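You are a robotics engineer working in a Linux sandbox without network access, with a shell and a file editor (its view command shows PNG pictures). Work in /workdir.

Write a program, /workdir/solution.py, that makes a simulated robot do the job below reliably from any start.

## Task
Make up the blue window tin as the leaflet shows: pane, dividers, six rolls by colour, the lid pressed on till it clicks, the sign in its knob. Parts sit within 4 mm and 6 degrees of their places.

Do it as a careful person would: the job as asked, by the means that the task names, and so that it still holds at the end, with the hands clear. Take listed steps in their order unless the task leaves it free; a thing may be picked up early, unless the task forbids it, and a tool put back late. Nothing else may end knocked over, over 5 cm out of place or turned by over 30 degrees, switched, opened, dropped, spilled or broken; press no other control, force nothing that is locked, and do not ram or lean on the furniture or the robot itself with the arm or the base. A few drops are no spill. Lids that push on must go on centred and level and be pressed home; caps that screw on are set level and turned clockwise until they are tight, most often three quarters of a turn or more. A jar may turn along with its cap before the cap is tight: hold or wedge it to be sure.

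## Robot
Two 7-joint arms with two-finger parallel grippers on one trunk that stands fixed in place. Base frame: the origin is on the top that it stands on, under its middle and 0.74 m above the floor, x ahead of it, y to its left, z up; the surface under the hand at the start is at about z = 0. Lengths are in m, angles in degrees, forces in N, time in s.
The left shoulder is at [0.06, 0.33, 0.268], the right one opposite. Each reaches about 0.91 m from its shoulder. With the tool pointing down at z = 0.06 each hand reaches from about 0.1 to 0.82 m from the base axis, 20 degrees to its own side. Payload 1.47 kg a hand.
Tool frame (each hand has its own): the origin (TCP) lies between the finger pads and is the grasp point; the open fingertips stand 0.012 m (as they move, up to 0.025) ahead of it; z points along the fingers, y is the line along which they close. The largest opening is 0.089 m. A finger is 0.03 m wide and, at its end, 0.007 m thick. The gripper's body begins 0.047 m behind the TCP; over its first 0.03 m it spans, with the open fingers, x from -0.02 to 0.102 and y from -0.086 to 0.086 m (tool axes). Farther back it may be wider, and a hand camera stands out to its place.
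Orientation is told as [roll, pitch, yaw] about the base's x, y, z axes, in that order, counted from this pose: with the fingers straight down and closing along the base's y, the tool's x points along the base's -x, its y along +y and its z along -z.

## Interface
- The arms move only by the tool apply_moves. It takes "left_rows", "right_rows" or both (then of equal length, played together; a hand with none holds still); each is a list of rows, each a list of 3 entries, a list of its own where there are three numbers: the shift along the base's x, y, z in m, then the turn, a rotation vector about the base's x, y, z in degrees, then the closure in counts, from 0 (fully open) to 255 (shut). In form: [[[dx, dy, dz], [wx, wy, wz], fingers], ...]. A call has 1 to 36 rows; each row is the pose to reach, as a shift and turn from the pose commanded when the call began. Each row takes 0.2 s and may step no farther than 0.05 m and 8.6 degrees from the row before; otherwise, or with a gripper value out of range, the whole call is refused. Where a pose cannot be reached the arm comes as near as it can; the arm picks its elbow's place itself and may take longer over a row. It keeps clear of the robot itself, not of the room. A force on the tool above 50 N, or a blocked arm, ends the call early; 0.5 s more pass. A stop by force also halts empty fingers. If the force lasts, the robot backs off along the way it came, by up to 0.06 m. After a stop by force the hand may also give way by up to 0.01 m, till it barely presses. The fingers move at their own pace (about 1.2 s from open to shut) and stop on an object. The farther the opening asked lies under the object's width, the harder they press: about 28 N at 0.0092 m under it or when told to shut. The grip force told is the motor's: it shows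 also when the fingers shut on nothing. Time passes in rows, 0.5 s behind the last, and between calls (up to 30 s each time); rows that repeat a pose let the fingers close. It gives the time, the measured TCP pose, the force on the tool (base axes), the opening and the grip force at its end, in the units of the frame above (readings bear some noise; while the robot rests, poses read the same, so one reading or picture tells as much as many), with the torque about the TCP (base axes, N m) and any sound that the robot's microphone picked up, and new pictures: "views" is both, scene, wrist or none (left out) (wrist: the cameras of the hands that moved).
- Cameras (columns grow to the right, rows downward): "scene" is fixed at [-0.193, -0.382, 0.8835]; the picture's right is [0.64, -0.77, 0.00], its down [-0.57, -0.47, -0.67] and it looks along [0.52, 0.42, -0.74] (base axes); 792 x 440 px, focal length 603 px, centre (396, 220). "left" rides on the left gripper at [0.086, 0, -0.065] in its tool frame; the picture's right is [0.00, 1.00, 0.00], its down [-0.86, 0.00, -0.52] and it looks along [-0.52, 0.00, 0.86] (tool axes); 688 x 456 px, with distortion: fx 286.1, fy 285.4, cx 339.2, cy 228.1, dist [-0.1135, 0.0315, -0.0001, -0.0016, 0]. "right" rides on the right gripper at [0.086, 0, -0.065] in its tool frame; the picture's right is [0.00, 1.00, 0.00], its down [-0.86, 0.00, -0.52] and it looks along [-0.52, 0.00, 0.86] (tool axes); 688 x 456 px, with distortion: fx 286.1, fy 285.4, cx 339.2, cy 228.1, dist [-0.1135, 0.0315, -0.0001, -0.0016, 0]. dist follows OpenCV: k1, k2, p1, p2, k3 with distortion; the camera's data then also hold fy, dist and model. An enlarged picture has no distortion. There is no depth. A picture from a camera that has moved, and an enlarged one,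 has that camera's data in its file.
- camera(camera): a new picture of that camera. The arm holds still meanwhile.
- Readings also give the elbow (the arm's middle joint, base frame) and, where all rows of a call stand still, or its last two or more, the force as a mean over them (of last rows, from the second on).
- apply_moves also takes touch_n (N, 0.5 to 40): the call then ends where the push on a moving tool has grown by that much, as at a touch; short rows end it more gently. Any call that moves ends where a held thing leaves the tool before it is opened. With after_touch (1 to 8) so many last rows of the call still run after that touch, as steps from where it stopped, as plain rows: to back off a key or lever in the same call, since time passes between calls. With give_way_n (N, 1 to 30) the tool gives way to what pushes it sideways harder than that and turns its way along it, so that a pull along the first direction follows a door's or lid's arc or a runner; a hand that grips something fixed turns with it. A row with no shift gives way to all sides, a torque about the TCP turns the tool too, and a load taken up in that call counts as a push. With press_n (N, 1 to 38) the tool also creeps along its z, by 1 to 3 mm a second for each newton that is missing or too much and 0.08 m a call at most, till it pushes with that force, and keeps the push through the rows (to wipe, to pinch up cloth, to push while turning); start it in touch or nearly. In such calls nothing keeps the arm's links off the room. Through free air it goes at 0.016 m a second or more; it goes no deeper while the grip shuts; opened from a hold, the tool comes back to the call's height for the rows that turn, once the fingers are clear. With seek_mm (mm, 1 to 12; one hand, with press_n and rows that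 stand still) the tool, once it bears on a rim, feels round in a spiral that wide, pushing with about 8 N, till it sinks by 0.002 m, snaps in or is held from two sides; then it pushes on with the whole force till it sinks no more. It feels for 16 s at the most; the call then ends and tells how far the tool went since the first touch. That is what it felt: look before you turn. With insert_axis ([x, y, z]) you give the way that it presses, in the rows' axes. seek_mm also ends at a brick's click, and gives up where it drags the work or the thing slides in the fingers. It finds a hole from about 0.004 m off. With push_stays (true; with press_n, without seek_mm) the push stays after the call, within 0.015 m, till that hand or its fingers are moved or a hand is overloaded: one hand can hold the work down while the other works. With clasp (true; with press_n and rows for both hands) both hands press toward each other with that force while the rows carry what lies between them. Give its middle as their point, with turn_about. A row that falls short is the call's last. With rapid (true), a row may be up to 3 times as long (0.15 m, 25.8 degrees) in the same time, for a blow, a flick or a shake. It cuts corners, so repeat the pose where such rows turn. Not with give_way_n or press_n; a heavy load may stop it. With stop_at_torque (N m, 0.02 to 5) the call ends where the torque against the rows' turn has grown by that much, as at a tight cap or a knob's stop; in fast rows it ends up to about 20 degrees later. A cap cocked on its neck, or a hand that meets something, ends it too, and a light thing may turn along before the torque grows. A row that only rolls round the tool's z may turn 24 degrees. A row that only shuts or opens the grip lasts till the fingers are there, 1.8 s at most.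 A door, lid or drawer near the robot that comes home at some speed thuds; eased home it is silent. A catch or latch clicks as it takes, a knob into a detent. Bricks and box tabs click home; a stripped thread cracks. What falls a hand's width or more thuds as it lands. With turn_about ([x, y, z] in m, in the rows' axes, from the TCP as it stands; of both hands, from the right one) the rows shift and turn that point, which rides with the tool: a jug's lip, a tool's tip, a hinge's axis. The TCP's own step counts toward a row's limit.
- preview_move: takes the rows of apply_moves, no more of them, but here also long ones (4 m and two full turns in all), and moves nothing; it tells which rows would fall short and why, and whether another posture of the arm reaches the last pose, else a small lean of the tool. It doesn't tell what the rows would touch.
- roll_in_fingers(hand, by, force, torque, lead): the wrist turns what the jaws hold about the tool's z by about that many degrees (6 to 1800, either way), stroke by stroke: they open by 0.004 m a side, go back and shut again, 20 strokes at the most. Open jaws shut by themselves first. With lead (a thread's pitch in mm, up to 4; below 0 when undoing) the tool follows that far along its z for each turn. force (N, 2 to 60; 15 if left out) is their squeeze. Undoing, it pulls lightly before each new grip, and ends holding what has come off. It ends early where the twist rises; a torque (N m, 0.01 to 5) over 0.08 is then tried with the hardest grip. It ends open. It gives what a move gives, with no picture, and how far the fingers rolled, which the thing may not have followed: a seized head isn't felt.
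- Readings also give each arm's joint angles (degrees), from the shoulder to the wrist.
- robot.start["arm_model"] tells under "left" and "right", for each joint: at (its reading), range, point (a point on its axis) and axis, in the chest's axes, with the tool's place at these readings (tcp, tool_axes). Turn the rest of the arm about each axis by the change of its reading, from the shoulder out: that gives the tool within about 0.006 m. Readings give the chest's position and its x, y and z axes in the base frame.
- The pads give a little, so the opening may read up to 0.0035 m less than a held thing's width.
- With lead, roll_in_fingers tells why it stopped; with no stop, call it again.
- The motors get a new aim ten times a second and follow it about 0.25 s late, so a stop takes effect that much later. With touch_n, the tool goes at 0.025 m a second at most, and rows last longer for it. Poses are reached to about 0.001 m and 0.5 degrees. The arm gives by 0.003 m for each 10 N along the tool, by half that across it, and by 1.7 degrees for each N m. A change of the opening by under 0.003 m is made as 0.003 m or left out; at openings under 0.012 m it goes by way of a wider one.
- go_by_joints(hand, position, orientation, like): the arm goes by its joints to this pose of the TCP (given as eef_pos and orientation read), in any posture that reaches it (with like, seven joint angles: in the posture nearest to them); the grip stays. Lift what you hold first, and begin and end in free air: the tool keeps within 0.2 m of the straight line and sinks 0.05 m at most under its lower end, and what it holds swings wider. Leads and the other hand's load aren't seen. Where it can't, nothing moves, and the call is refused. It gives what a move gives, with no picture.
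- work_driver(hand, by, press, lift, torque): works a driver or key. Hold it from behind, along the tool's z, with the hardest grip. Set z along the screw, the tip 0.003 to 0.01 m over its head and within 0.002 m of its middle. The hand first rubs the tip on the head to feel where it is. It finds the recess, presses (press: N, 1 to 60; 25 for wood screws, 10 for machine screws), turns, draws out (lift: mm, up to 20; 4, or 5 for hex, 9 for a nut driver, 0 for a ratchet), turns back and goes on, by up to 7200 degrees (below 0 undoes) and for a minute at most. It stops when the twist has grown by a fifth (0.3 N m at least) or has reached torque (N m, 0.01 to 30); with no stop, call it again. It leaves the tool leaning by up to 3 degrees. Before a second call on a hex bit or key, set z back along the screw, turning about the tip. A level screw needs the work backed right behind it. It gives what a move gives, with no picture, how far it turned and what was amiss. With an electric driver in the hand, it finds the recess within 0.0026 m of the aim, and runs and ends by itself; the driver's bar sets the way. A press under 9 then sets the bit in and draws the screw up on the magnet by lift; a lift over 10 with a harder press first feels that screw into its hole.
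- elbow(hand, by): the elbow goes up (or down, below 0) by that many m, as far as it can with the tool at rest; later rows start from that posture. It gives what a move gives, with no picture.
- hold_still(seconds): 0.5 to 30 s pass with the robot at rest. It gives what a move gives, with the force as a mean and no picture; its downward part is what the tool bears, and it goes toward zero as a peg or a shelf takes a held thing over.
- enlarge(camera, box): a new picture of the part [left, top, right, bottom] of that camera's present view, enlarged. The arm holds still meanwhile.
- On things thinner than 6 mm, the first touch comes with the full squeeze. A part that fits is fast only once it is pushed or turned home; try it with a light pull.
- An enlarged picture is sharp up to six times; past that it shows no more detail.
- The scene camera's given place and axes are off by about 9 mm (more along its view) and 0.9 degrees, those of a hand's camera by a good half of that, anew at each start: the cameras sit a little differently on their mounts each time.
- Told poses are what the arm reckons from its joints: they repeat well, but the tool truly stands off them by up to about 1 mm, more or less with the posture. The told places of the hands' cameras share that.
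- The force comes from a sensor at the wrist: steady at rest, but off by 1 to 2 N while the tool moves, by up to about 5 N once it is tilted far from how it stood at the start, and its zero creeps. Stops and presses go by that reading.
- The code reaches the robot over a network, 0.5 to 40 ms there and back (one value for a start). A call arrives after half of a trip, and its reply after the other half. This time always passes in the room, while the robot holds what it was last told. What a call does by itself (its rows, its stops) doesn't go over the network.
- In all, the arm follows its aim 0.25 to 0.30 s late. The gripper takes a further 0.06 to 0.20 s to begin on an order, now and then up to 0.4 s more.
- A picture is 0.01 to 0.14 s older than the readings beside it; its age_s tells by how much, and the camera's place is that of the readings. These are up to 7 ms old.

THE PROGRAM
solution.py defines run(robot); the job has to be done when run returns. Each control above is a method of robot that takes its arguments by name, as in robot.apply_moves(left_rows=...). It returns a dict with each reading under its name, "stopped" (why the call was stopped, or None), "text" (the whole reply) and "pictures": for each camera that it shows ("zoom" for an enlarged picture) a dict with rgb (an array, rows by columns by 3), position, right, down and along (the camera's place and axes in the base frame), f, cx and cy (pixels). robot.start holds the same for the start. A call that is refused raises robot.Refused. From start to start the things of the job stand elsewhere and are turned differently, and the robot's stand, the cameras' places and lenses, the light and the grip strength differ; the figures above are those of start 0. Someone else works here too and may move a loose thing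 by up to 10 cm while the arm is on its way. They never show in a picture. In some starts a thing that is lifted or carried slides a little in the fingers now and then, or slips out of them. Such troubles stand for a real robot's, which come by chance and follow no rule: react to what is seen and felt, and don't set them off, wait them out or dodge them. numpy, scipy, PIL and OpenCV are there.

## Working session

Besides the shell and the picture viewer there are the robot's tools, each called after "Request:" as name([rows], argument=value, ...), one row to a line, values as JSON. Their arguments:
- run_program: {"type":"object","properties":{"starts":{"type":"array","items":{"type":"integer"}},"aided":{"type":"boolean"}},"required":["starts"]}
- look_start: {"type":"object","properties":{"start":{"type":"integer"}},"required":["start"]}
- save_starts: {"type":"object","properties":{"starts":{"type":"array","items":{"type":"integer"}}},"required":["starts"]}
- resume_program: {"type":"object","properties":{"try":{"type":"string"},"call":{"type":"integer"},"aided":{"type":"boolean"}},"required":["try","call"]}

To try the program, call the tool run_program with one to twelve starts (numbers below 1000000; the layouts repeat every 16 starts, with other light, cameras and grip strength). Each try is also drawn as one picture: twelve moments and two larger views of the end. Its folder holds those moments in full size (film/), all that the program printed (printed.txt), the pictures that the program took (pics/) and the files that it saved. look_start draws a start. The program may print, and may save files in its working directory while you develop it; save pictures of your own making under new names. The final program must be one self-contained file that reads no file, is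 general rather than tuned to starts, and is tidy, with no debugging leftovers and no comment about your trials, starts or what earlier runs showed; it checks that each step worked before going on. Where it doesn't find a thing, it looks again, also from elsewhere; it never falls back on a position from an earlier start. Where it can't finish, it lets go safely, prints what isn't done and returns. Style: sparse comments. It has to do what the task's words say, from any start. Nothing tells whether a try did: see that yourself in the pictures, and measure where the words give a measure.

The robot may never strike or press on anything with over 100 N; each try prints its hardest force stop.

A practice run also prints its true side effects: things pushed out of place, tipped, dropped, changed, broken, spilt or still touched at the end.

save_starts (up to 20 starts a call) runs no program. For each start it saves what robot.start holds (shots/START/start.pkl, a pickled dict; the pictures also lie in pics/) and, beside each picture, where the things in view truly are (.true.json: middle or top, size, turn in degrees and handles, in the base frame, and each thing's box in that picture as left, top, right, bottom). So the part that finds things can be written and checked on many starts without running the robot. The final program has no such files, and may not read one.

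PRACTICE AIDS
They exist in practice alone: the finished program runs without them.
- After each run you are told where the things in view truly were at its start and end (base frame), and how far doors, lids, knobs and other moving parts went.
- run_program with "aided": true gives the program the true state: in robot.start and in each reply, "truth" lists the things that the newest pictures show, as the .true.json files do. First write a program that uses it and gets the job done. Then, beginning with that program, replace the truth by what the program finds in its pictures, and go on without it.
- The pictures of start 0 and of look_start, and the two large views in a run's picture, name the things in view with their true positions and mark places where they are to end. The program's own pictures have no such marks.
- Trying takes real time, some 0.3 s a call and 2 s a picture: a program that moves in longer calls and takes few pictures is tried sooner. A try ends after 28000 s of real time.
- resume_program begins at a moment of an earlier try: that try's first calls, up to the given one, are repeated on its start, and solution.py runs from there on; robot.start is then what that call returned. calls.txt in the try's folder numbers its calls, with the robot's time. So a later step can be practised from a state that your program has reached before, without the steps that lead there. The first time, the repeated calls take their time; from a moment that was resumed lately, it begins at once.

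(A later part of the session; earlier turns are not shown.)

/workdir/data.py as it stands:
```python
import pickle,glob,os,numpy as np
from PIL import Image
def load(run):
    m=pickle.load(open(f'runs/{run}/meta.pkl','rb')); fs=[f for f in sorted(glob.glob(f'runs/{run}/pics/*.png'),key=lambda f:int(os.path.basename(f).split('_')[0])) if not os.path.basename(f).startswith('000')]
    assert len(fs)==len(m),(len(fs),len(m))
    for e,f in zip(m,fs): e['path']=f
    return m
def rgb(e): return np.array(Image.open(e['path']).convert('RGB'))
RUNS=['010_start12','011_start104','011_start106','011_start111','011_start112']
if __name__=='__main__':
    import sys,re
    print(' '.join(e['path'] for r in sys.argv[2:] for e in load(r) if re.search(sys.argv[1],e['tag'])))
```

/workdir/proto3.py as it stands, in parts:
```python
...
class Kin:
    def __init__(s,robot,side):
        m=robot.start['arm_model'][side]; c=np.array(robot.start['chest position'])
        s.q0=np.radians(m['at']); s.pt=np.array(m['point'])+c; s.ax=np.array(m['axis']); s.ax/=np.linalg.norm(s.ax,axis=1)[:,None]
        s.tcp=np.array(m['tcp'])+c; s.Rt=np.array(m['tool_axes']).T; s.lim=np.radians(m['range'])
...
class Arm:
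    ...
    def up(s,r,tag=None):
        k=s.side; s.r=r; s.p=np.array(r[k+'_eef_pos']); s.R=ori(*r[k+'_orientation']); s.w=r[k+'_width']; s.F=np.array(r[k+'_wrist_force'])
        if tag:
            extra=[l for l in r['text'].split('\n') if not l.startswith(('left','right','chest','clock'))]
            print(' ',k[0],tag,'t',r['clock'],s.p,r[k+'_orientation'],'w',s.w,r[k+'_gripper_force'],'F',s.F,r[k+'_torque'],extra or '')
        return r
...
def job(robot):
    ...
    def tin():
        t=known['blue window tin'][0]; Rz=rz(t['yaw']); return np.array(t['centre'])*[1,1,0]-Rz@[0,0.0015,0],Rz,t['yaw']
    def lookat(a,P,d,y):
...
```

View /workdir/v/a.png

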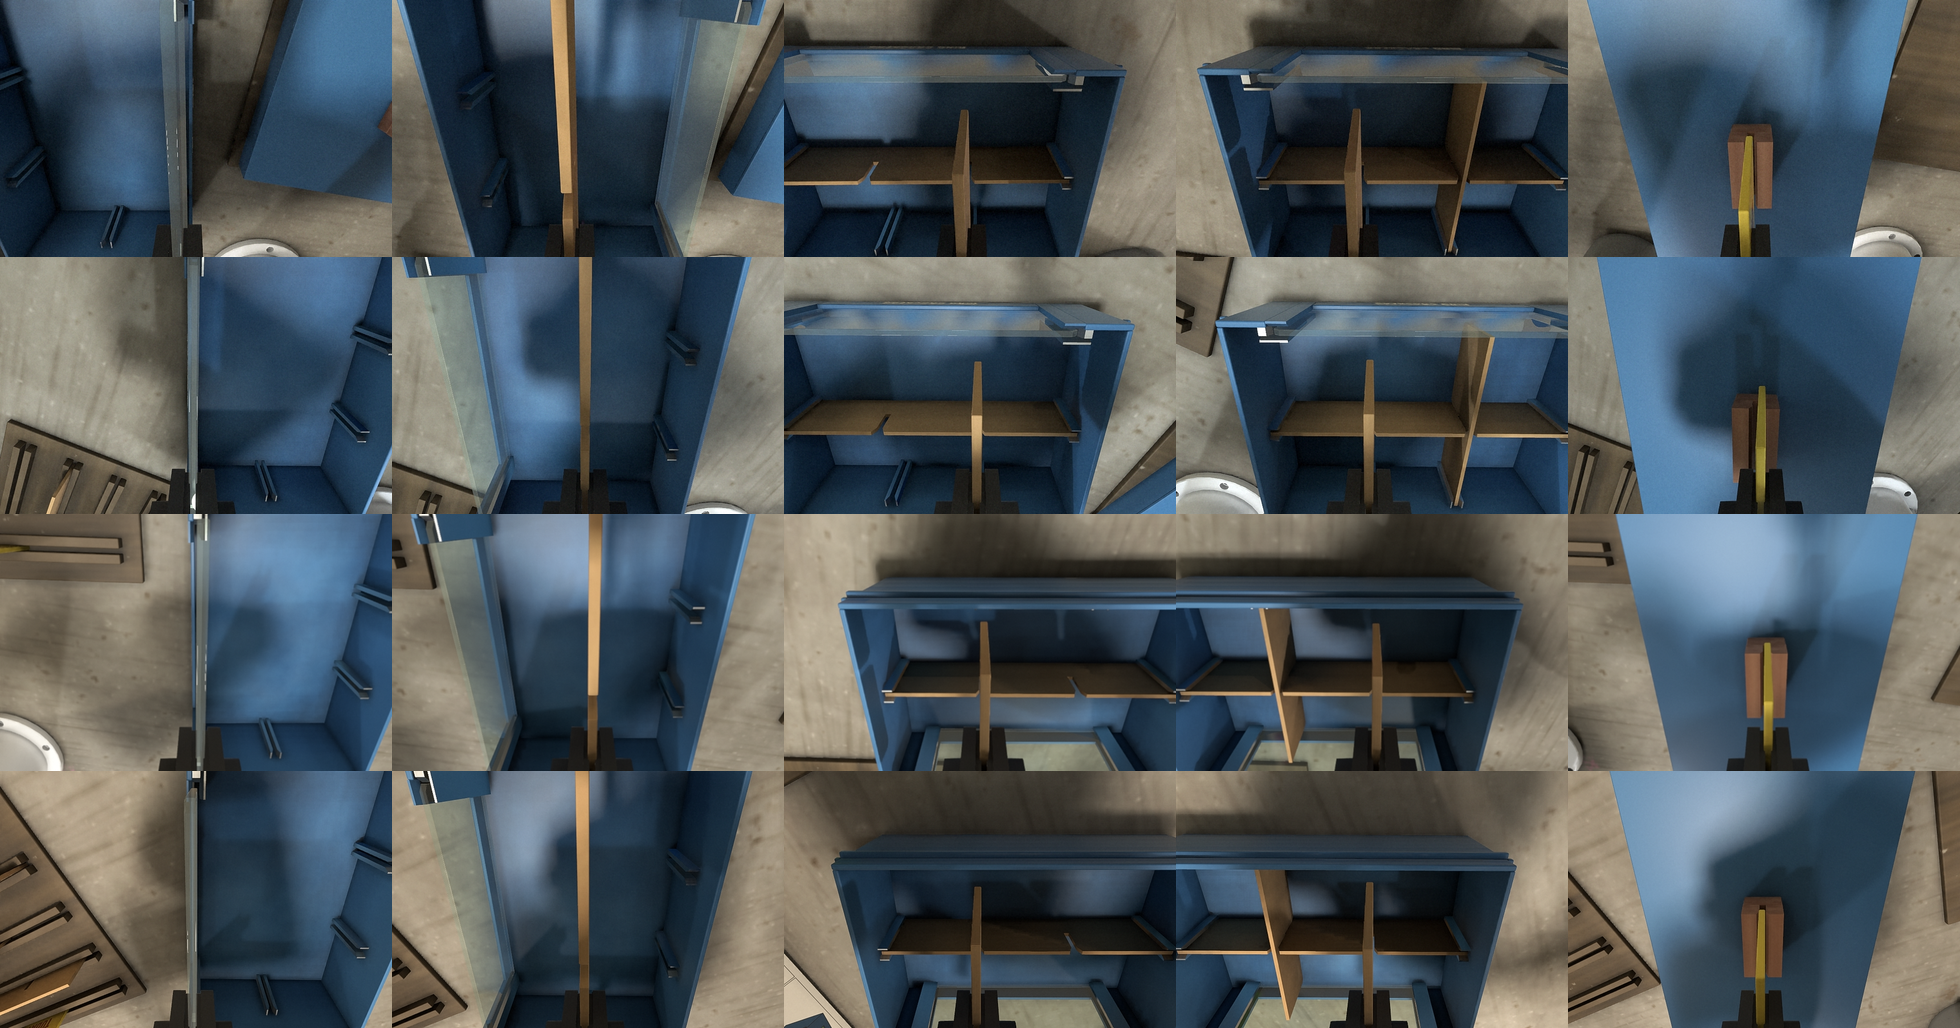

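View /workdir/v/b.png

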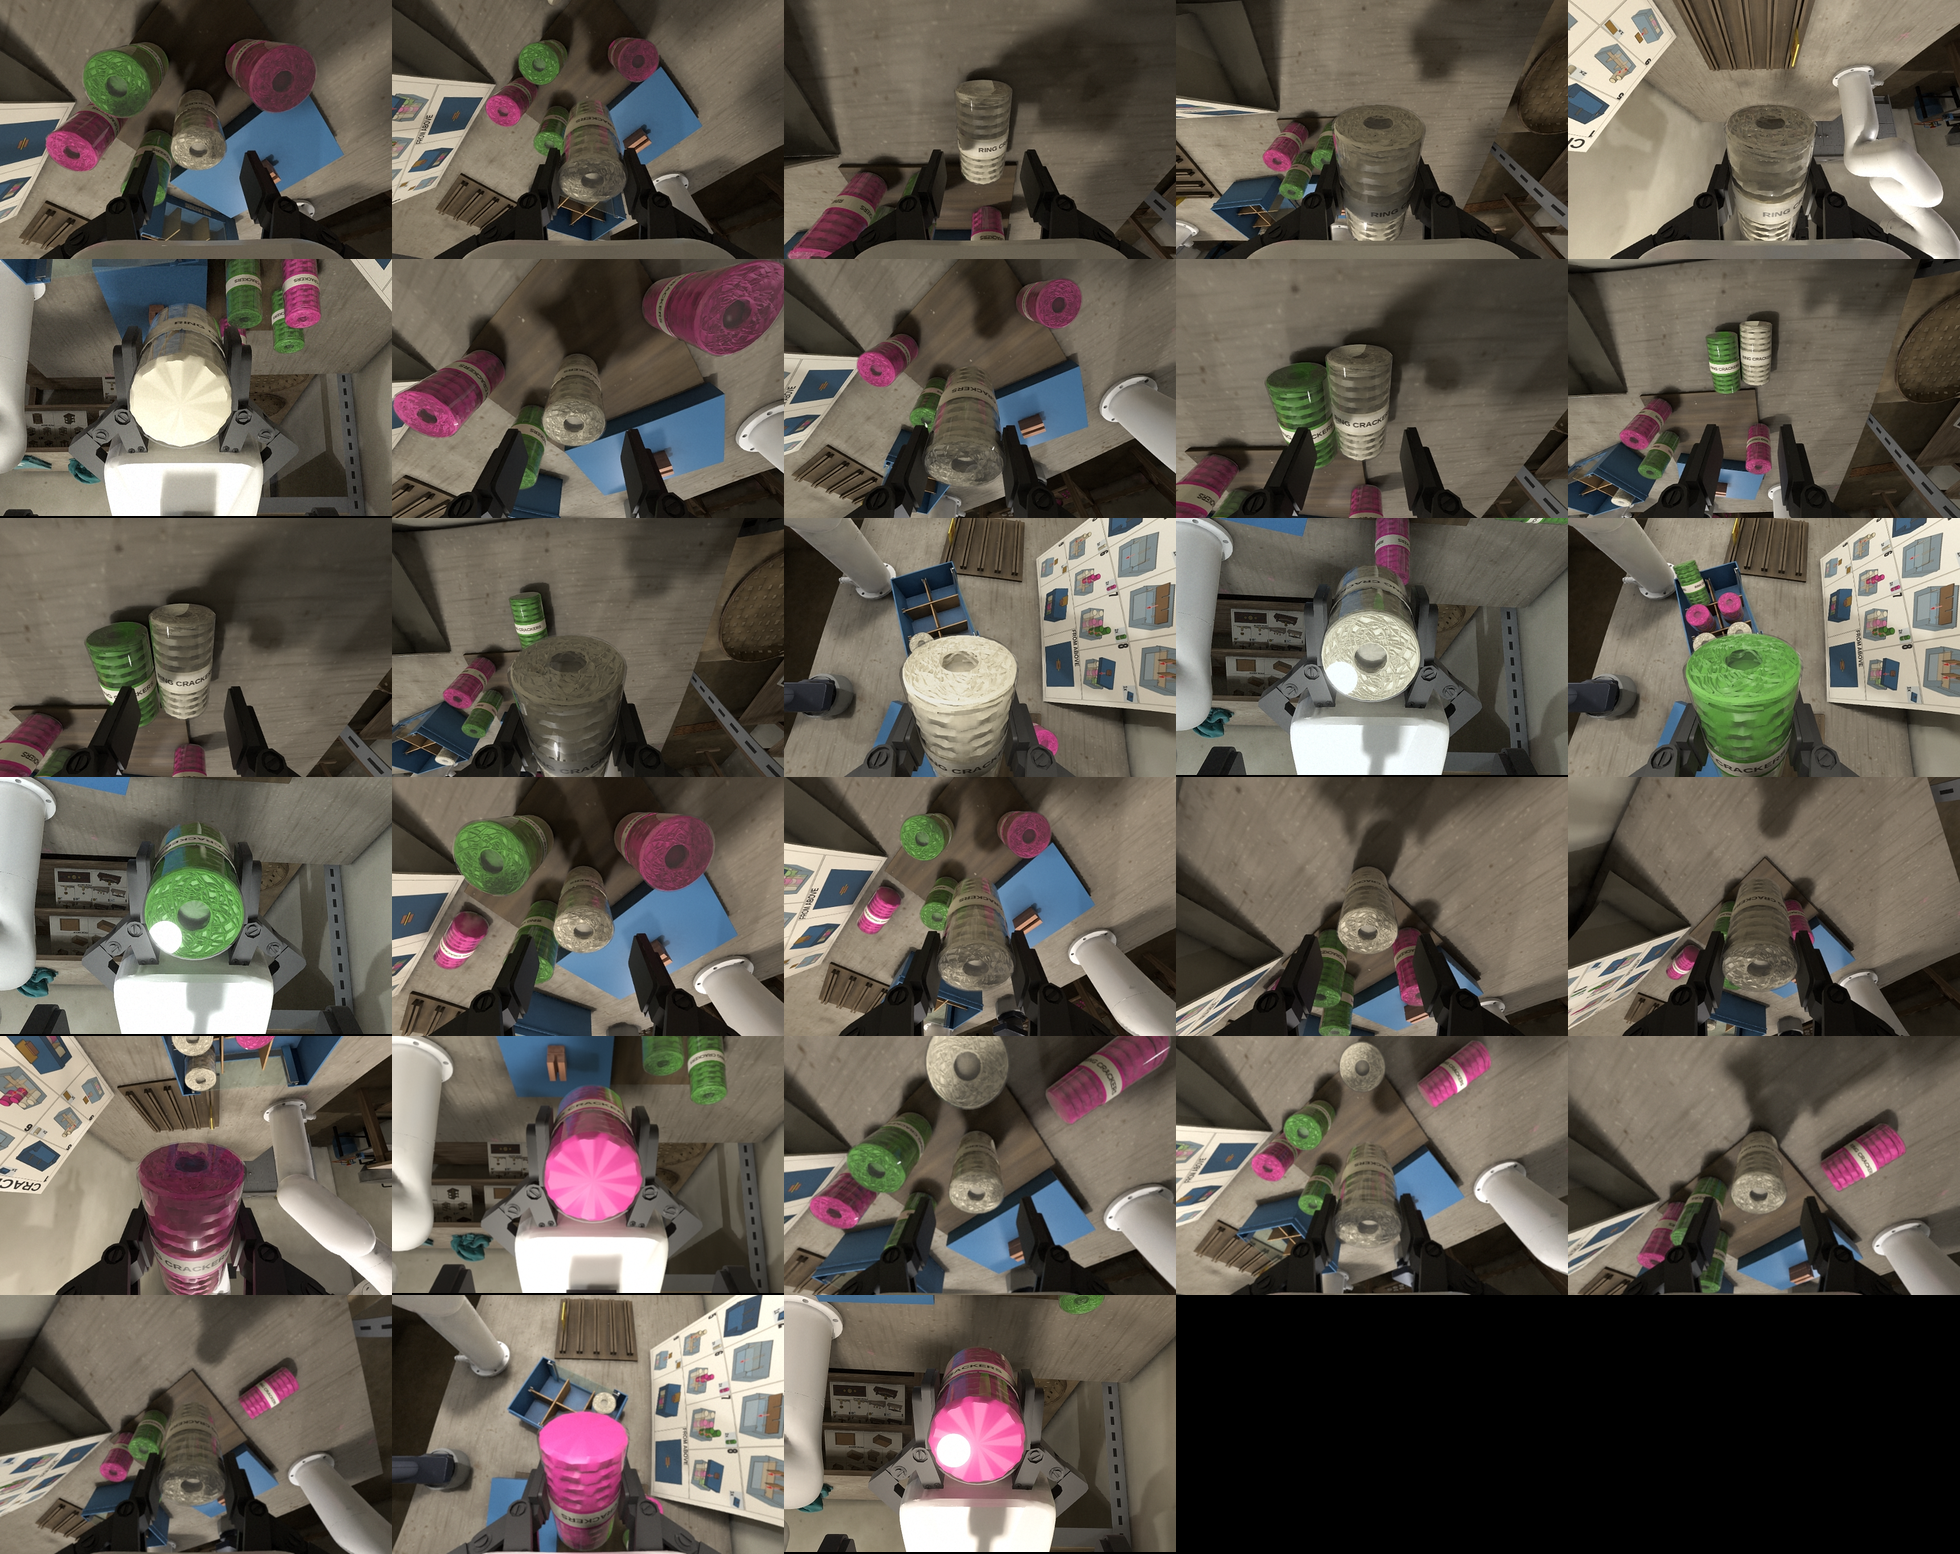

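```bash
cd /workdir
cat > p1_vision.py <<'E'
"""Makes up the blue window tin: pane, dividers, six rolls, lid and sign."""
from itertools import product

import cv2
import numpy as np
from scipy.spatial.transform import Rotation

UP = np.array([0.0, 0.0, 1.0])
MM = 0.001


def frame(x=0.0, y=0.0, z=0.0, roll=0.0, pitch=0.0, yaw=0.0):
    pose = np.eye(4)
    pose[:3, :3] = Rotation.from_euler("xyz", [roll, pitch, yaw], degrees=True).as_matrix()
    pose[:3, 3] = x, y, z
    return pose


def apply(pose, points):
    return np.asarray(points) @ pose[:3, :3].T + pose[:3, 3]


def unit(v):
    return v / (np.linalg.norm(v, axis=-1, keepdims=True) + 1e-12)


def heading(pose):
    return np.degrees(np.arctan2(pose[1, 0], pose[0, 0]))


def apart(a, b):
    return np.linalg.norm(a[:2, 3] - b[:2, 3])


inverse = np.linalg.inv
DOWN = frame(pitch=180)

# Weights of log red, green and blue that are higher on a thing than beside it.
BLUE = (-1.0, 0.0, 1.0)
WARM = (1.0, 0.0, -1.0)
BRIGHT = (0.33, 0.33, 0.33)
DARK = (-0.33, -0.33, -0.33)
TAN = (0.8, 0.2, -0.5)
YELLOW = (0.5, 0.5, -1.0)
GLASS = (-3.0, 1.7, 1.5)
PINK = (0.6, -1.0, 0.4)
GREEN = (-0.5, 1.0, -0.5)


class Boxes:
    """A thing made of boxes, each (x0, x1, y0, y1, z0, z1) in mm."""

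    def __init__(self, boxes, tint, step=7):
        self.tint = tint
        boxes = np.array(boxes, float).reshape(-1, 3, 2) * MM
        self.low, self.high = boxes.min(2), boxes.max(2)
        samples, axes = [], np.eye(3)
        for low, high in zip(self.low, self.high):
            for k, s, t in product(range(3), (-1, 1), (-1, 1)):
                if high[k] > low[k]:
                    a, b = s * axes[k - 1], t * axes[k - 2]
                    count = max(3, round((high[k] - low[k]) / (step * MM)))
                    for u in np.arange(1, count + 1) / (count + 1):
                        point = low + (high - low) * ((a + b > 0) + u * axes[k])
                        samples.append((point, axes[k], a, b))
        self.samples = np.array(samples).transpose(1, 0, 2)

    def outline(self, eye):
        """Points of the silhouette, with its direction and the way out of it."""
        points, along, a, b = self.samples
        sight = eye - points
        out = unit(np.cross(along, sight))
        out *= np.sign((out * (a + b)).sum(1))[:, None]
        ray = (points + 0.5 * MM * out - eye)[:, None] + 1e-12
        t = np.stack([(self.low - eye) / ray, (self.high - eye) / ray])
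        backed = (t.min(0).max(2) <= t.max(0).min(2)).any(1)
        keep = ((a * sight).sum(1) * (b * sight).sum(1) < 0) & ~backed
        return points[keep], along[keep], out[keep]

    def distance(self, points):
        d = np.maximum(self.low - points[:, None], points[:, None] - self.high)
        return (np.linalg.norm(np.maximum(d, 0), axis=2) + np.minimum(d.max(2), 0)).min(1)


TIN = Boxes([(-111.4, 111.4, -76.4, 76.4, 0, 18), (-111.4, 111.4, 73.4, 76.4, 0, 90), (-114.4, 114.4, 76.4, 79.4, 75, 78)]
            + [box for s in (-1, 1) for box in ((s * 108.4, s * 111.4, -76.4, 76.4, 0, 90), (s * 111.4, s * 114.4, -76.4, 76.4, 75, 78),
                                                (s * 77.5, s * 111.4, -76.4, -73.4, 0, 90), (s * 78, s * 92, -73.4, -65.3, 0, 88))], BLUE)


def fingertips(width):
    return 0.025 - 0.013 * (width / 0.089) ** 2.3


def finger(width, side):
    """Points on the hull of one finger and its links, in the tool frame."""
    tip = fingertips(width)
    levels = ((tip, 0.015, 0.007), (tip - 0.01, 0.015, 0.013), (-0.02, 0.016, 0.018), (-0.047, 0.02, 0.042), (-0.077, 0.02, 0.045))
    return np.array([(x, side * (width / 2 + y), z) for z, half, thick in levels for x in (-half, 0, half) for y in (0, thick)])


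class View:
    """One picture. The mount is its camera's error (m, degrees), shared with the hand that refines it."""

    def __init__(self, picture, mount, tool, width):
        self.picture, self.mount, self.cache = picture, mount, {}
        self.told = np.eye(4)
        self.told[:3, :3] = Rotation.from_matrix(np.array([picture[k] for k in ("right", "down", "along")]).T).as_matrix()
        self.told[:3, 3] = picture["position"]
        self.log = np.log(picture["rgb"].astype(np.float32) + 15)
        self.free = np.ones(self.log.shape[:2], np.uint8)
        for side in (-1, 1):
            hull = finger(width, side)
            hull = apply(tool, hull[hull[:, 2] > -0.05])
            hull = cv2.convexHull(self.project(hull).clip(-5000, 5000).astype(np.int32))
            cv2.fillConvexPoly(self.free, hull, 0)
        self.free[[0, 1, -2, -1]] = self.free[:, [0, 1, -2, -1]] = 0

    def camera(self, change=0):
        return self.told @ frame(*(self.mount + change))

    def project(self, points, change=0):
        p = self.picture
        v = apply(inverse(self.camera(change)), points)
        depth = np.maximum(v[..., 2], 0.5 * np.hypot(v[..., 0], v[..., 1]) + 1e-6)
        x, y = v[..., 0] / depth, v[..., 1] / depth
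        k1, k2, p1, p2, k3 = p.get("dist", np.zeros(5))
        r = x * x + y * y
        k = 1 + r * (k1 + r * (k2 + r * k3))
        x, y = x * k + 2 * p1 * x * y + p2 * (r + 2 * x * x), y * k + p1 * (r + 2 * y * y) + 2 * p2 * x * y
        return np.stack([p["cx"] + p["f"] * x, p["cy"] + p.get("fy", p["f"]) * y], -1).astype(np.float32) - 0.5

    def sees(self, uv):
        return sample(self.free, uv, cv2.INTER_NEAREST, cv2.BORDER_CONSTANT) > 0

    def edges(self, tint, blur):
        key = tint, round(float(blur) * 2) / 2
        if key not in self.cache:
            self.cache[key] = edge_field(self.log, tint, max(key[1], 0.8))
        return self.cache[key]

    def outline(self, shape, pose):
        """The shape's visible outline: its points, their pixels and the normals in the picture."""
        points, along, out = shape.outline((inverse(pose) @ self.camera())[:3, 3])
        uv, ahead, outside = self.project(apply(pose, [points, points + MM * along, points + MM * out]))
        normal = unit(ahead - uv)[:, ::-1] * np.float32([1, -1])
        normal *= np.sign((normal * (outside - uv)).sum(1))[:, None]
        seen = self.sees(uv)
        return points[seen], uv[seen], normal[seen]

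    def flow(self, points, pose, with_mount=False):
        """How the pixels shift with the pose's six values (and with the mount's)."""
        steps = np.diag([MM, MM, MM, 0.3, 0.3, 0.3])
        moved = [self.project(apply(pose @ frame(*s), points)) for s in steps]
        if with_mount:
            moved += [self.project(apply(pose, points), s) for s in steps]
        size = np.resize(steps.sum(0), len(moved))
        return (np.array(moved) - self.project(apply(pose, points))) / size[:, None, None]


def sample(image, uv, mode=cv2.INTER_LINEAR, border=cv2.BORDER_REPLICATE):
    if not uv.size:
        return np.zeros(uv.shape[:-1] + image.shape[2:], image.dtype)
    grid = uv.astype(np.float32).reshape(-1, uv.shape[-2], 2)
    return cv2.remap(image, grid, None, mode, borderMode=border).reshape(uv.shape[:-1] + image.shape[2:])


def edge_field(log, tint, blur, knee=0.12):
    """Edge vectors of length below one: downhill in the tint, or at doubled angles if there is none."""
    weights = np.float32([tint] if tint else [BRIGHT, BLUE, PINK])
    smooth = cv2.GaussianBlur(log @ weights.T, (0, 0), blur).reshape(*log.shape[:2], -1)
    dy, dx = np.gradient(smooth, axis=(0, 1))
    g = -(dx + 1j * dy) * np.float32(2.5 * np.hypot(blur, 1))
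    g = g[..., 0] / (abs(g[..., 0]) + 2 * knee) if tint else (g * g).sum(2) / ((abs(g) ** 2).sum(2) + knee ** 2)
    return np.dstack([g.real, g.imag]).astype(np.float32)


def directions(normal, tint):
    x, y = normal.T
    return normal if tint else np.stack([x * x - y * y, 2 * x * y], 1)


def search(views, shape, pose, spread, rounds=4, tries=1500):
    """The pose within the spread (m, degrees) whose outline lies best on edges."""
    spread, random = np.array(spread, float), np.random.default_rng(0)
    for _ in range(rounds):
        steps = random.uniform(-1, 1, (tries, 6)) * spread
        steps[0], score = 0, np.zeros(tries)
        for view in views:
            points, uv, normal = view.outline(shape, pose)
            if len(points):
                shift = np.tensordot(steps, view.flow(points, pose), 1)
                field = view.edges(shape.tint, min(np.abs(shift[:50]).mean() / 4, 3))
                found = sample(field, uv + shift, cv2.INTER_NEAREST, cv2.BORDER_CONSTANT)
                score += found.reshape(tries, -1) @ directions(normal, shape.tint).ravel()
        pose = pose @ frame(*steps[score.argmax()])
        spread = spread * 0.45
    return pose


def match(view, shape, pose, window):
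    """For each point of the outline: the offset of the edge nearby, in pixels, and its strength."""
    points, uv, normal = view.outline(shape, pose)
    offsets = np.arange(-window - 1, window + 1.1, 0.5)
    line = uv[:, None] + offsets[:, None] * normal[:, None]
    profile = (sample(view.edges(shape.tint, 1), line) * directions(normal, shape.tint)[:, None]).sum(2) * view.sees(line)
    peak = (profile[:, 1:-1] > profile[:, :-2]) & (profile[:, 1:-1] >= profile[:, 2:])
    best = (peak * profile[:, 1:-1] * np.exp(-0.5 * (offsets[1:-1] / window) ** 2)).argmax(1)
    rows = np.arange(len(points))
    a, b, c = (profile[rows, best + k] for k in range(3))
    offset = offsets[best + 1] + 0.25 * (a - c) / np.minimum(a - 2 * b + c, -1e-6) * peak[rows, best]
    return points, normal, offset, np.maximum(b, 0) * peak[rows, best]


def refine(views, shape, pose, spread, windows=(4, 3, 2, 2), mount=None):
    """Least squares on the outline's edges; given the views' mount, that is refined as well."""
    scale = np.array(spread, float) if mount is None else np.r_[spread, [5 * MM] * 3, [0.6] * 3]
    for window in windows:
        slopes, offsets, strengths = [], [], []
        for view in views:
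            points, normal, offset, strength = match(view, shape, pose, window)
            slopes.append((view.flow(points, pose, mount is not None) * normal).sum(2).T * scale)
            offsets.append(offset)
            strengths.append(strength)
        slope, offset, strength = map(np.concatenate, (slopes, offsets, strengths))
        prior = np.zeros(len(scale)) if mount is None else np.r_[np.zeros(6), mount / scale[6:]]
        step = np.zeros(len(scale))
        for width in np.geomspace(window, window / 3, 5):
            weighted = slope.T * strength ** 2 / (1 + ((offset - slope @ step) / width) ** 2) ** 2
            step = np.linalg.solve(weighted @ slope + 2 * np.eye(len(scale)), weighted @ offset - 2 * prior)
        pose = pose @ frame(*(step * scale)[:6])
        if mount is not None:
            mount += (step * scale)[6:]
    return pose


def support(views, shape, pose, window=2):
    """The share of the visible outline that lies on edges."""
    hits = []
    for view in views:
        _, _, offset, strength = match(view, shape, pose, window)
        hits += list(np.clip(strength / 0.4, 0, 1) * (abs(offset) < 0.75 * window))
    return sum(hits) / max(len(hits), 20)


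def fit(views, shape, pose, spread):
    pose = refine(views, shape, search(views, shape, pose, spread), spread)
    return pose, support(views, shape, pose)
E
cat > off.py <<'E'
import data,pickle,os,re,time
from main import *
np.set_printoptions(suppress=True,linewidth=200,precision=2)
class Run:
    def __init__(s,name):
        s.name=name; s.m=data.load(name); f=f'runs/{name}/mount.pkl'
        s.mount=pickle.load(open(f,'rb')) if os.path.exists(f) else {k:np.zeros(6) for k in ('left','right')}
    def views(s,tag,side=None):
        out=[]
        for e in s.m:
            if re.search(tag,e['tag']) and side in (None,e['side']) and e['side']!='scene':
                k=e['side']; st=e['state']; v=View(dict(e,rgb=data.rgb(e)),s.mount[k],frame(*st[k+'_eef_pos'],*st[k+'_orientation'])@DOWN,st[k+'_width']); v.e=e; out.append(v)
        return out
def truths(views,name):
    out=[]
    for v in views:
        for t in v.e['truth'] or []:
            if name in t['name'] and all(np.linalg.norm(np.subtract(t['centre'],o['centre']))>0.02 for o in out): out.append(t)
    return out
def tin_truth(views):
    t=truths(views,'window tin')[0]; return frame(*t['centre'][:2],0,yaw=t['yaw'])@frame(y=-0.0015)
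def diff(a,b):
    d=inverse(a)@b; return np.r_[d[:3,3]*1000,Rotation.from_matrix(d[:3,:3]).as_rotvec(degrees=True)]
def draw(view,items,k=1):
    im=cv2.resize(view.picture['rgb'],None,fx=k,fy=k,interpolation=cv2.INTER_CUBIC)
    for shape,pose,*col in items:
        for u in view.outline(shape,pose)[1]: cv2.circle(im,tuple(int(round(a)) for a in (u+.5)*k-.5),1,col[0] if col else (255,0,0),-1)
    return im
def sheet(ims,cols,path,sc=1):
    h=max(i.shape[0] for i in ims); w=max(i.shape[1] for i in ims); S=np.zeros((h*-(-len(ims)//cols),w*cols,3),np.uint8)
    for n,i in enumerate(ims): S[n//cols*h:n//cols*h+i.shape[0],n%cols*w:n%cols*w+i.shape[1]]=i if i.ndim==3 else i[...,None]
    cv2.imwrite(path,cv2.resize(S,None,fx=sc,fy=sc,interpolation=cv2.INTER_AREA)[...,::-1])
E
cat p1_vision.py > main.py
cat > t5.py <<'E'
from off import *
ims=[]
for n in data.RUNS:
    r=Run(n)
    for k in ('left','right'):
        r.mount[k][:]=0; vs=r.views('^tin$',k); T=tin_truth(vs); t0=time.time()
        p=search(vs,TIN,T@frame(.004,-.004,yaw=2),[.01,.01,0,0,0,4])
        p=refine(vs,TIN,p,[.01,.01,0,0,0,4],(16,12,8,5,3,2,2),r.mount[k])
        print(n,k,r.mount[k]*([1000]*3+[1]*3),diff(T,p)[[0,1,5]],[round(float(support([v],TIN,p)),2) for v in vs],round(time.time()-t0,1))
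        print('    per view',*[diff(p,refine([v],TIN,p,[.002,.002,.002,0,0,1]))[[0,1,2,5]] for v in vs])
        if n==data.RUNS[1]: ims+=[draw(v,[(TIN,p)]) for v in vs]
    pickle.dump(r.mount,open(f'runs/{n}/mount.pkl','wb'))
sheet(ims[:6],3,'v/a.png')
E
python3 t5.py
```

```text
010_start12 left [ 1.33 -0.14  2.19 -0.26 -0.13 -0.22] [-0.16  0.79  0.48] [0.93, 0.83, 0.9, 0.92] 0.7
    per view [-0.12  0.25  0.18 -0.06] [ 0.25  0.05 -1.07 -0.01] [-0.11  0.16  0.05  0.03] [ 0.46 -0.16 -0.11 -0.03]
010_start12 right [-4.02  3.73  0.4  -0.5  -0.25 -0.26] [0.07 0.76 0.52] [0.9, 0.85, 0.84, 0.82] 0.5
    per view [ 0.13 -0.19  0.05 -0.05] [-0.16  1.12 -0.47  0.02] [ 0.02 -0.1   0.26  0.06] [-0.72  0.49  0.74  0.2 ]
011_start104 left [ 4.38  0.55  7.16 -0.31  1.02  0.29] [-0.05 -0.43 -0.38] [0.96, 0.73, 0.91, 0.96] 0.5
    per view [-0.21  0.08 -0.37 -0.08] [-0.14  0.79 -1.53 -0.23] [-0.14 -0.38  0.5   0.09] [ 0.19 -0.07 -0.27  0.02]
011_start104 right [-3.75  3.39 -9.09  0.13 -0.17  0.24] [ 0.23  0.13 -0.74] [0.95, 0.95, 0.93, 0.85] 0.5
    per view [-0.29  0.2  -0.2  -0.01] [ 0.07 -0.34 -0.2  -0.06] [ 0.07 -0.03  0.08  0.02] [ 0.14  0.49 -0.13 -0.01]
011_start106 left [1.54 5.24 1.13 0.31 0.29 0.22] [-0.02 -1.16 -0.84] [0.82, 0.97, 0.84, 0.94] 0.6
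    per view [ 0.64  0.09 -0.4   0.07] [-0.13  0.33 -0.26  0.02] [-0.6  -0.03  0.41  0.02] [-0.24 -0.11 -0.18 -0.  ]
011_start106 right [ 7.47 -7.92  8.16  0.23  0.55  0.2 ] [ 0.39 -0.53 -0.32] [0.95, 0.91, 0.95, 0.96] 0.5
    per view [-0.09 -0.08 -0.05 -0.03] [-0.27  0.18 -0.59  0.05] [ 0.12 -0.08  0.12  0.03] [-0.02  0.22 -0.6  -0.07]
011_start111 left [ 0.13  3.93 -2.47  0.3  -0.11  0.1 ] [ 0.63 -0.18  0.03] [0.98, 0.93, 0.88, 0.95] 0.4
    per view [ 0.02  0.15 -0.06  0.  ] [-0.23  0.05  0.77  0.03] [-0.11  0.08 -0.14 -0.07] [ 0.02 -0.04 -0.34  0.01]
011_start111 right [ 1.36 -0.09  3.21  0.05  0.3   0.01] [ 0.81 -0.26  0.77] [0.93, 1.0, 0.87, 0.9] 0.4
    per view [ 0.03  0.01 -0.12 -0.03] [ 0.09  0.47 -0.8   0.04] [-0.4  -0.38  1.02  0.05] [-0.35  0.13  0.87  0.11]
011_start112 left [ 4.8  -0.13 -3.8  -0.34 -0.59 -0.05] [-0.17  0.72 -0.51] [0.92, 0.85, 0.88, 0.85] 0.5
    per view [ 0.01  0.05  0.31 -0.15] [ 0.34  0.05 -1.53  0.11] [-0.16 -0.05 -0.08  0.13] [0.61 0.1  0.66 0.12]
011_start112 right [ 0.1  -6.36 -9.32 -0.35  0.27  0.08] [ 0.09 -0.11 -0.29] [0.61, 0.86, 0.77, 0.89] 0.5
    per view [-0.22 -1.31  0.6  -0.1 ] [-0.07 -0.02 -0.55 -0.18] [ 0.05 -0.04 -0.17 -0.1 ] [-0.16  0.41  0.46  0.17]
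```

View /workdir/v/a.png

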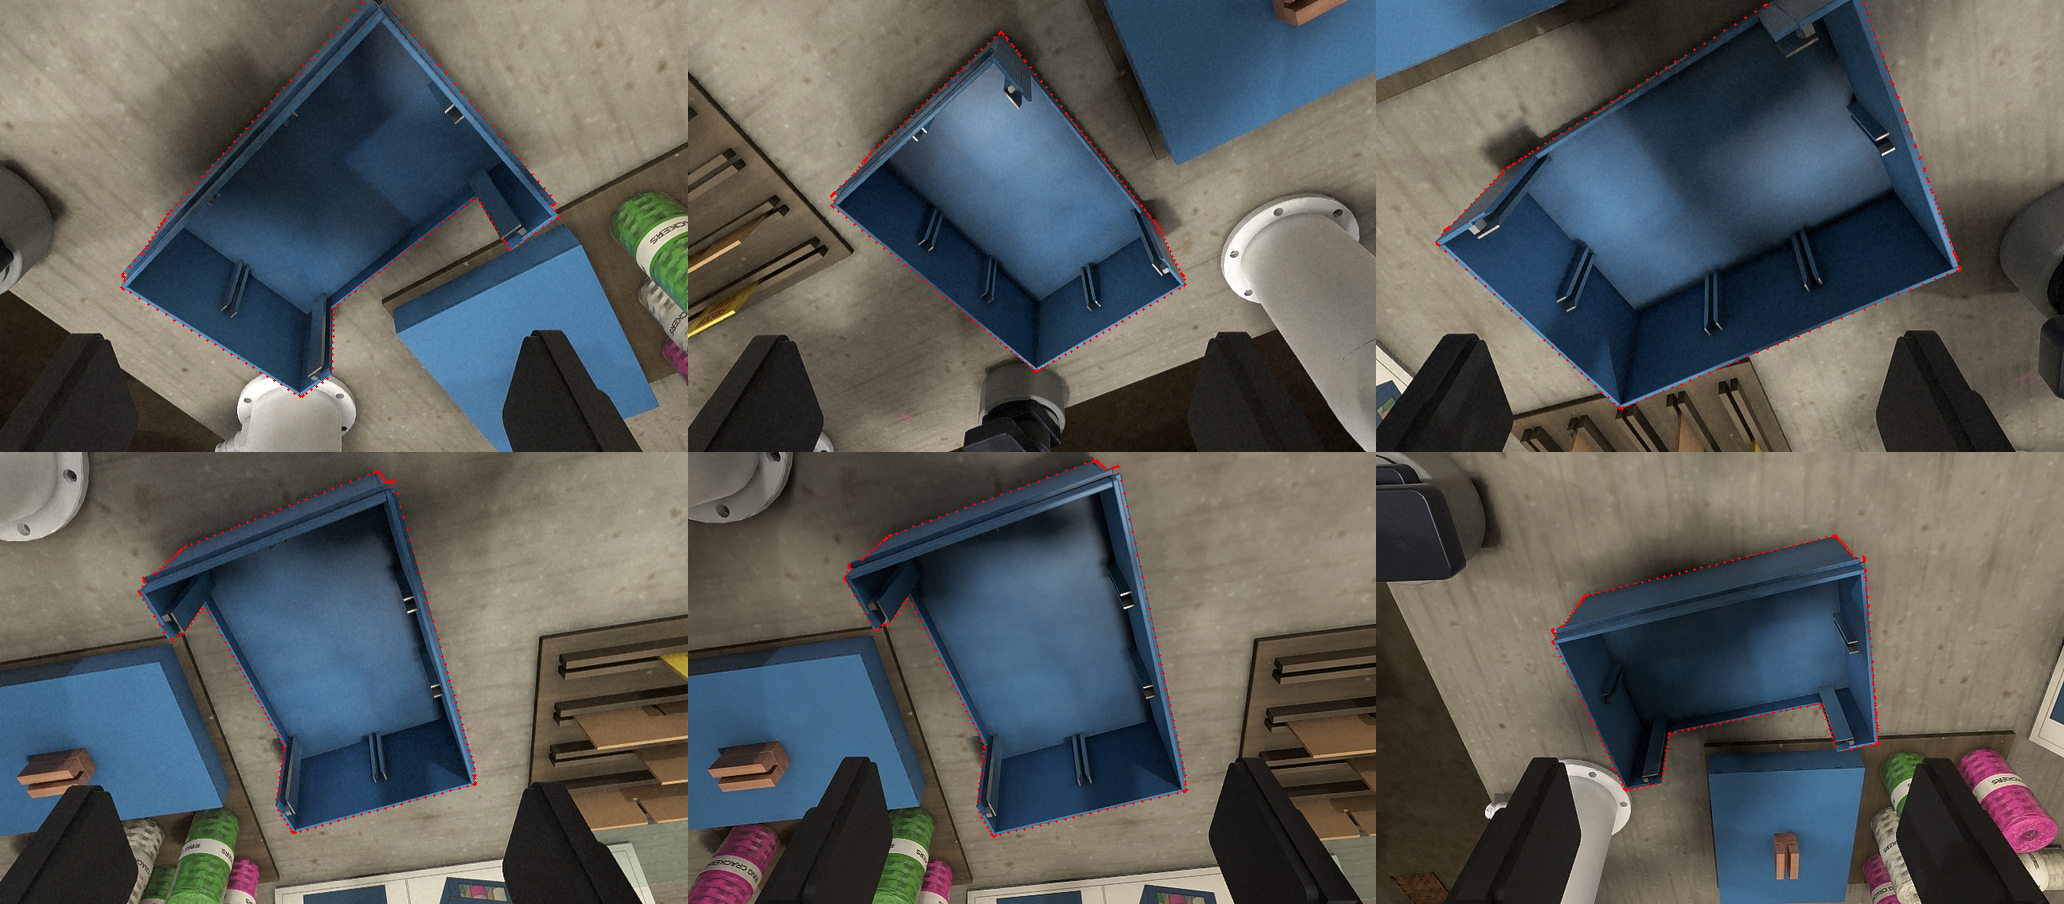

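```bash
cd /workdir && cat > t6.py <<'E'
from off import *
import collections
def stats(items):
    G=collections.defaultdict(list)
    for v,shape,p in items:
        pts,nrm,off,st=match(v,shape,p,4); P,al,out=shape.outline((inverse(p)@v.camera())[:3,3]); seen=v.sees(v.project(apply(p,P))); al,out=al[seen],out[seen]
        px=((v.project(apply(p,pts+MM*out))-v.project(apply(p,pts)))*nrm).sum(1)
        for q,a,o,f,s,k in zip(pts,al,out,off,st,px):
            if s>0.3:
                ax=abs(a).argmax(); key=tuple('*' if i==ax else round(float(abs(q[i]) if i==0 else q[i])*1000,1) for i in range(3))
                oo=o*[np.sign(q[0]),1,1]; G[key].append((f/k,*oo))
    for k,g in sorted(G.items(),key=lambda x:str(x[0])):
        g=np.array(g)
        if len(g)>25:
            A=g[:,1:]; sol=np.linalg.solve(A.T@A+0.02*np.eye(3),A.T@np.clip(g[:,0],-2,2))
            print(k,len(g),'med %.2f mad %.2f'%(np.median(g[:,0]),np.median(abs(g[:,0]-np.median(g[:,0])))),'out',A.mean(0),'shift',sol)
if __name__=='__main__':
  items=[]
  for n in data.RUNS:
    r=Run(n)
    for k in ('left','right'):
        vs=r.views('^tin$',k); p=refine(vs,TIN,tin_truth(vs),[.01,.01,0,0,0,4],(5,3,2,2),r.mount[k]); items+=[(v,TIN,p) for v in vs]
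    pickle.dump(r.mount,open(f'runs/{n}/mount.pkl','wb'))
  stats(items)
E
python3 t6.py
```

```text
('*', -76.4, 0.0) 587 med -0.19 mad 0.28 out [ 0.   -0.98 -0.2 ] shift [ 0.    0.84 -2.29]
('*', -76.4, 18.0) 602 med 0.20 mad 0.37 out [ 0.   -0.9   0.39] shift [ 0.   -0.58 -1.46]
('*', -76.4, 75.0) 63 med -0.16 mad 0.30 out [ 0.   -0.96 -0.27] shift [ 0.    1.33 -3.03]
('*', -76.4, 78.0) 56 med -0.34 mad 0.21 out [ 0.   -0.9   0.41] shift [0.   0.57 0.61]
('*', -76.4, 90.0) 406 med -0.03 mad 0.26 out [ 0.   -0.85  0.48] shift [0.   0.16 0.31]
('*', 76.4, 0.0) 827 med -0.00 mad 0.18 out [ 0.    0.98 -0.17] shift [ 0.   -0.36 -1.51]
('*', 76.4, 90.0) 886 med -0.10 mad 0.20 out [0.   0.82 0.54] shift [ 0.    0.1  -0.53]
('*', 79.4, 75.0) 61 med 0.25 mad 0.32 out [ 0.    0.99 -0.1 ] shift [ 0.    0.07 -0.17]
('*', 79.4, 78.0) 198 med 0.01 mad 0.22 out [0.   0.99 0.12] shift [ 0.    0.13 -0.91]
(111.4, '*', 0.0) 897 med 0.15 mad 0.16 out [ 0.99  0.   -0.13] shift [-0.05  0.   -1.29]
(111.4, '*', 90.0) 1437 med 0.04 mad 0.22 out [0.79 0.   0.58] shift [ 0.22  0.   -0.23]
(111.4, -76.4, '*') 899 med -0.43 mad 0.29 out [ 0.63 -0.68  0.  ] shift [-0.3   0.41  0.  ]
(111.4, 76.4, '*') 726 med -0.30 mad 0.24 out [0.6  0.69 0.  ] shift [-0.09 -0.4   0.  ]
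(114.4, '*', 75.0) 89 med 0.36 mad 0.33 out [ 0.99  0.   -0.08] shift [0.58 0.   3.54]
(114.4, '*', 78.0) 312 med 0.12 mad 0.22 out [0.96 0.   0.21] shift [ 0.57  0.   -3.  ]
(114.4, -76.4, '*') 111 med -0.06 mad 0.26 out [ 0.66 -0.64  0.  ] shift [0.37 0.71 0.  ]
(114.4, 76.4, '*') 65 med 0.32 mad 0.37 out [0.9  0.22 0.  ] shift [ 0.47 -0.82  0.  ]
(77.5, '*', 90.0) 60 med -0.14 mad 0.33 out [-0.96  0.    0.27] shift [-0.25  0.   -1.52]
(77.5, -76.4, '*') 367 med -0.30 mad 0.22 out [-0.6  -0.67  0.  ] shift [0.34 0.14 0.  ]
(78.0, '*', 88.0) 33 med -0.40 mad 0.56 out [-0.97  0.    0.23] shift [-0.38  0.   -4.23]
(78.0, -65.3, '*') 95 med -0.92 mad 0.19 out [-0.86  0.43  0.  ] shift [ 0.43 -1.18  0.  ]
```

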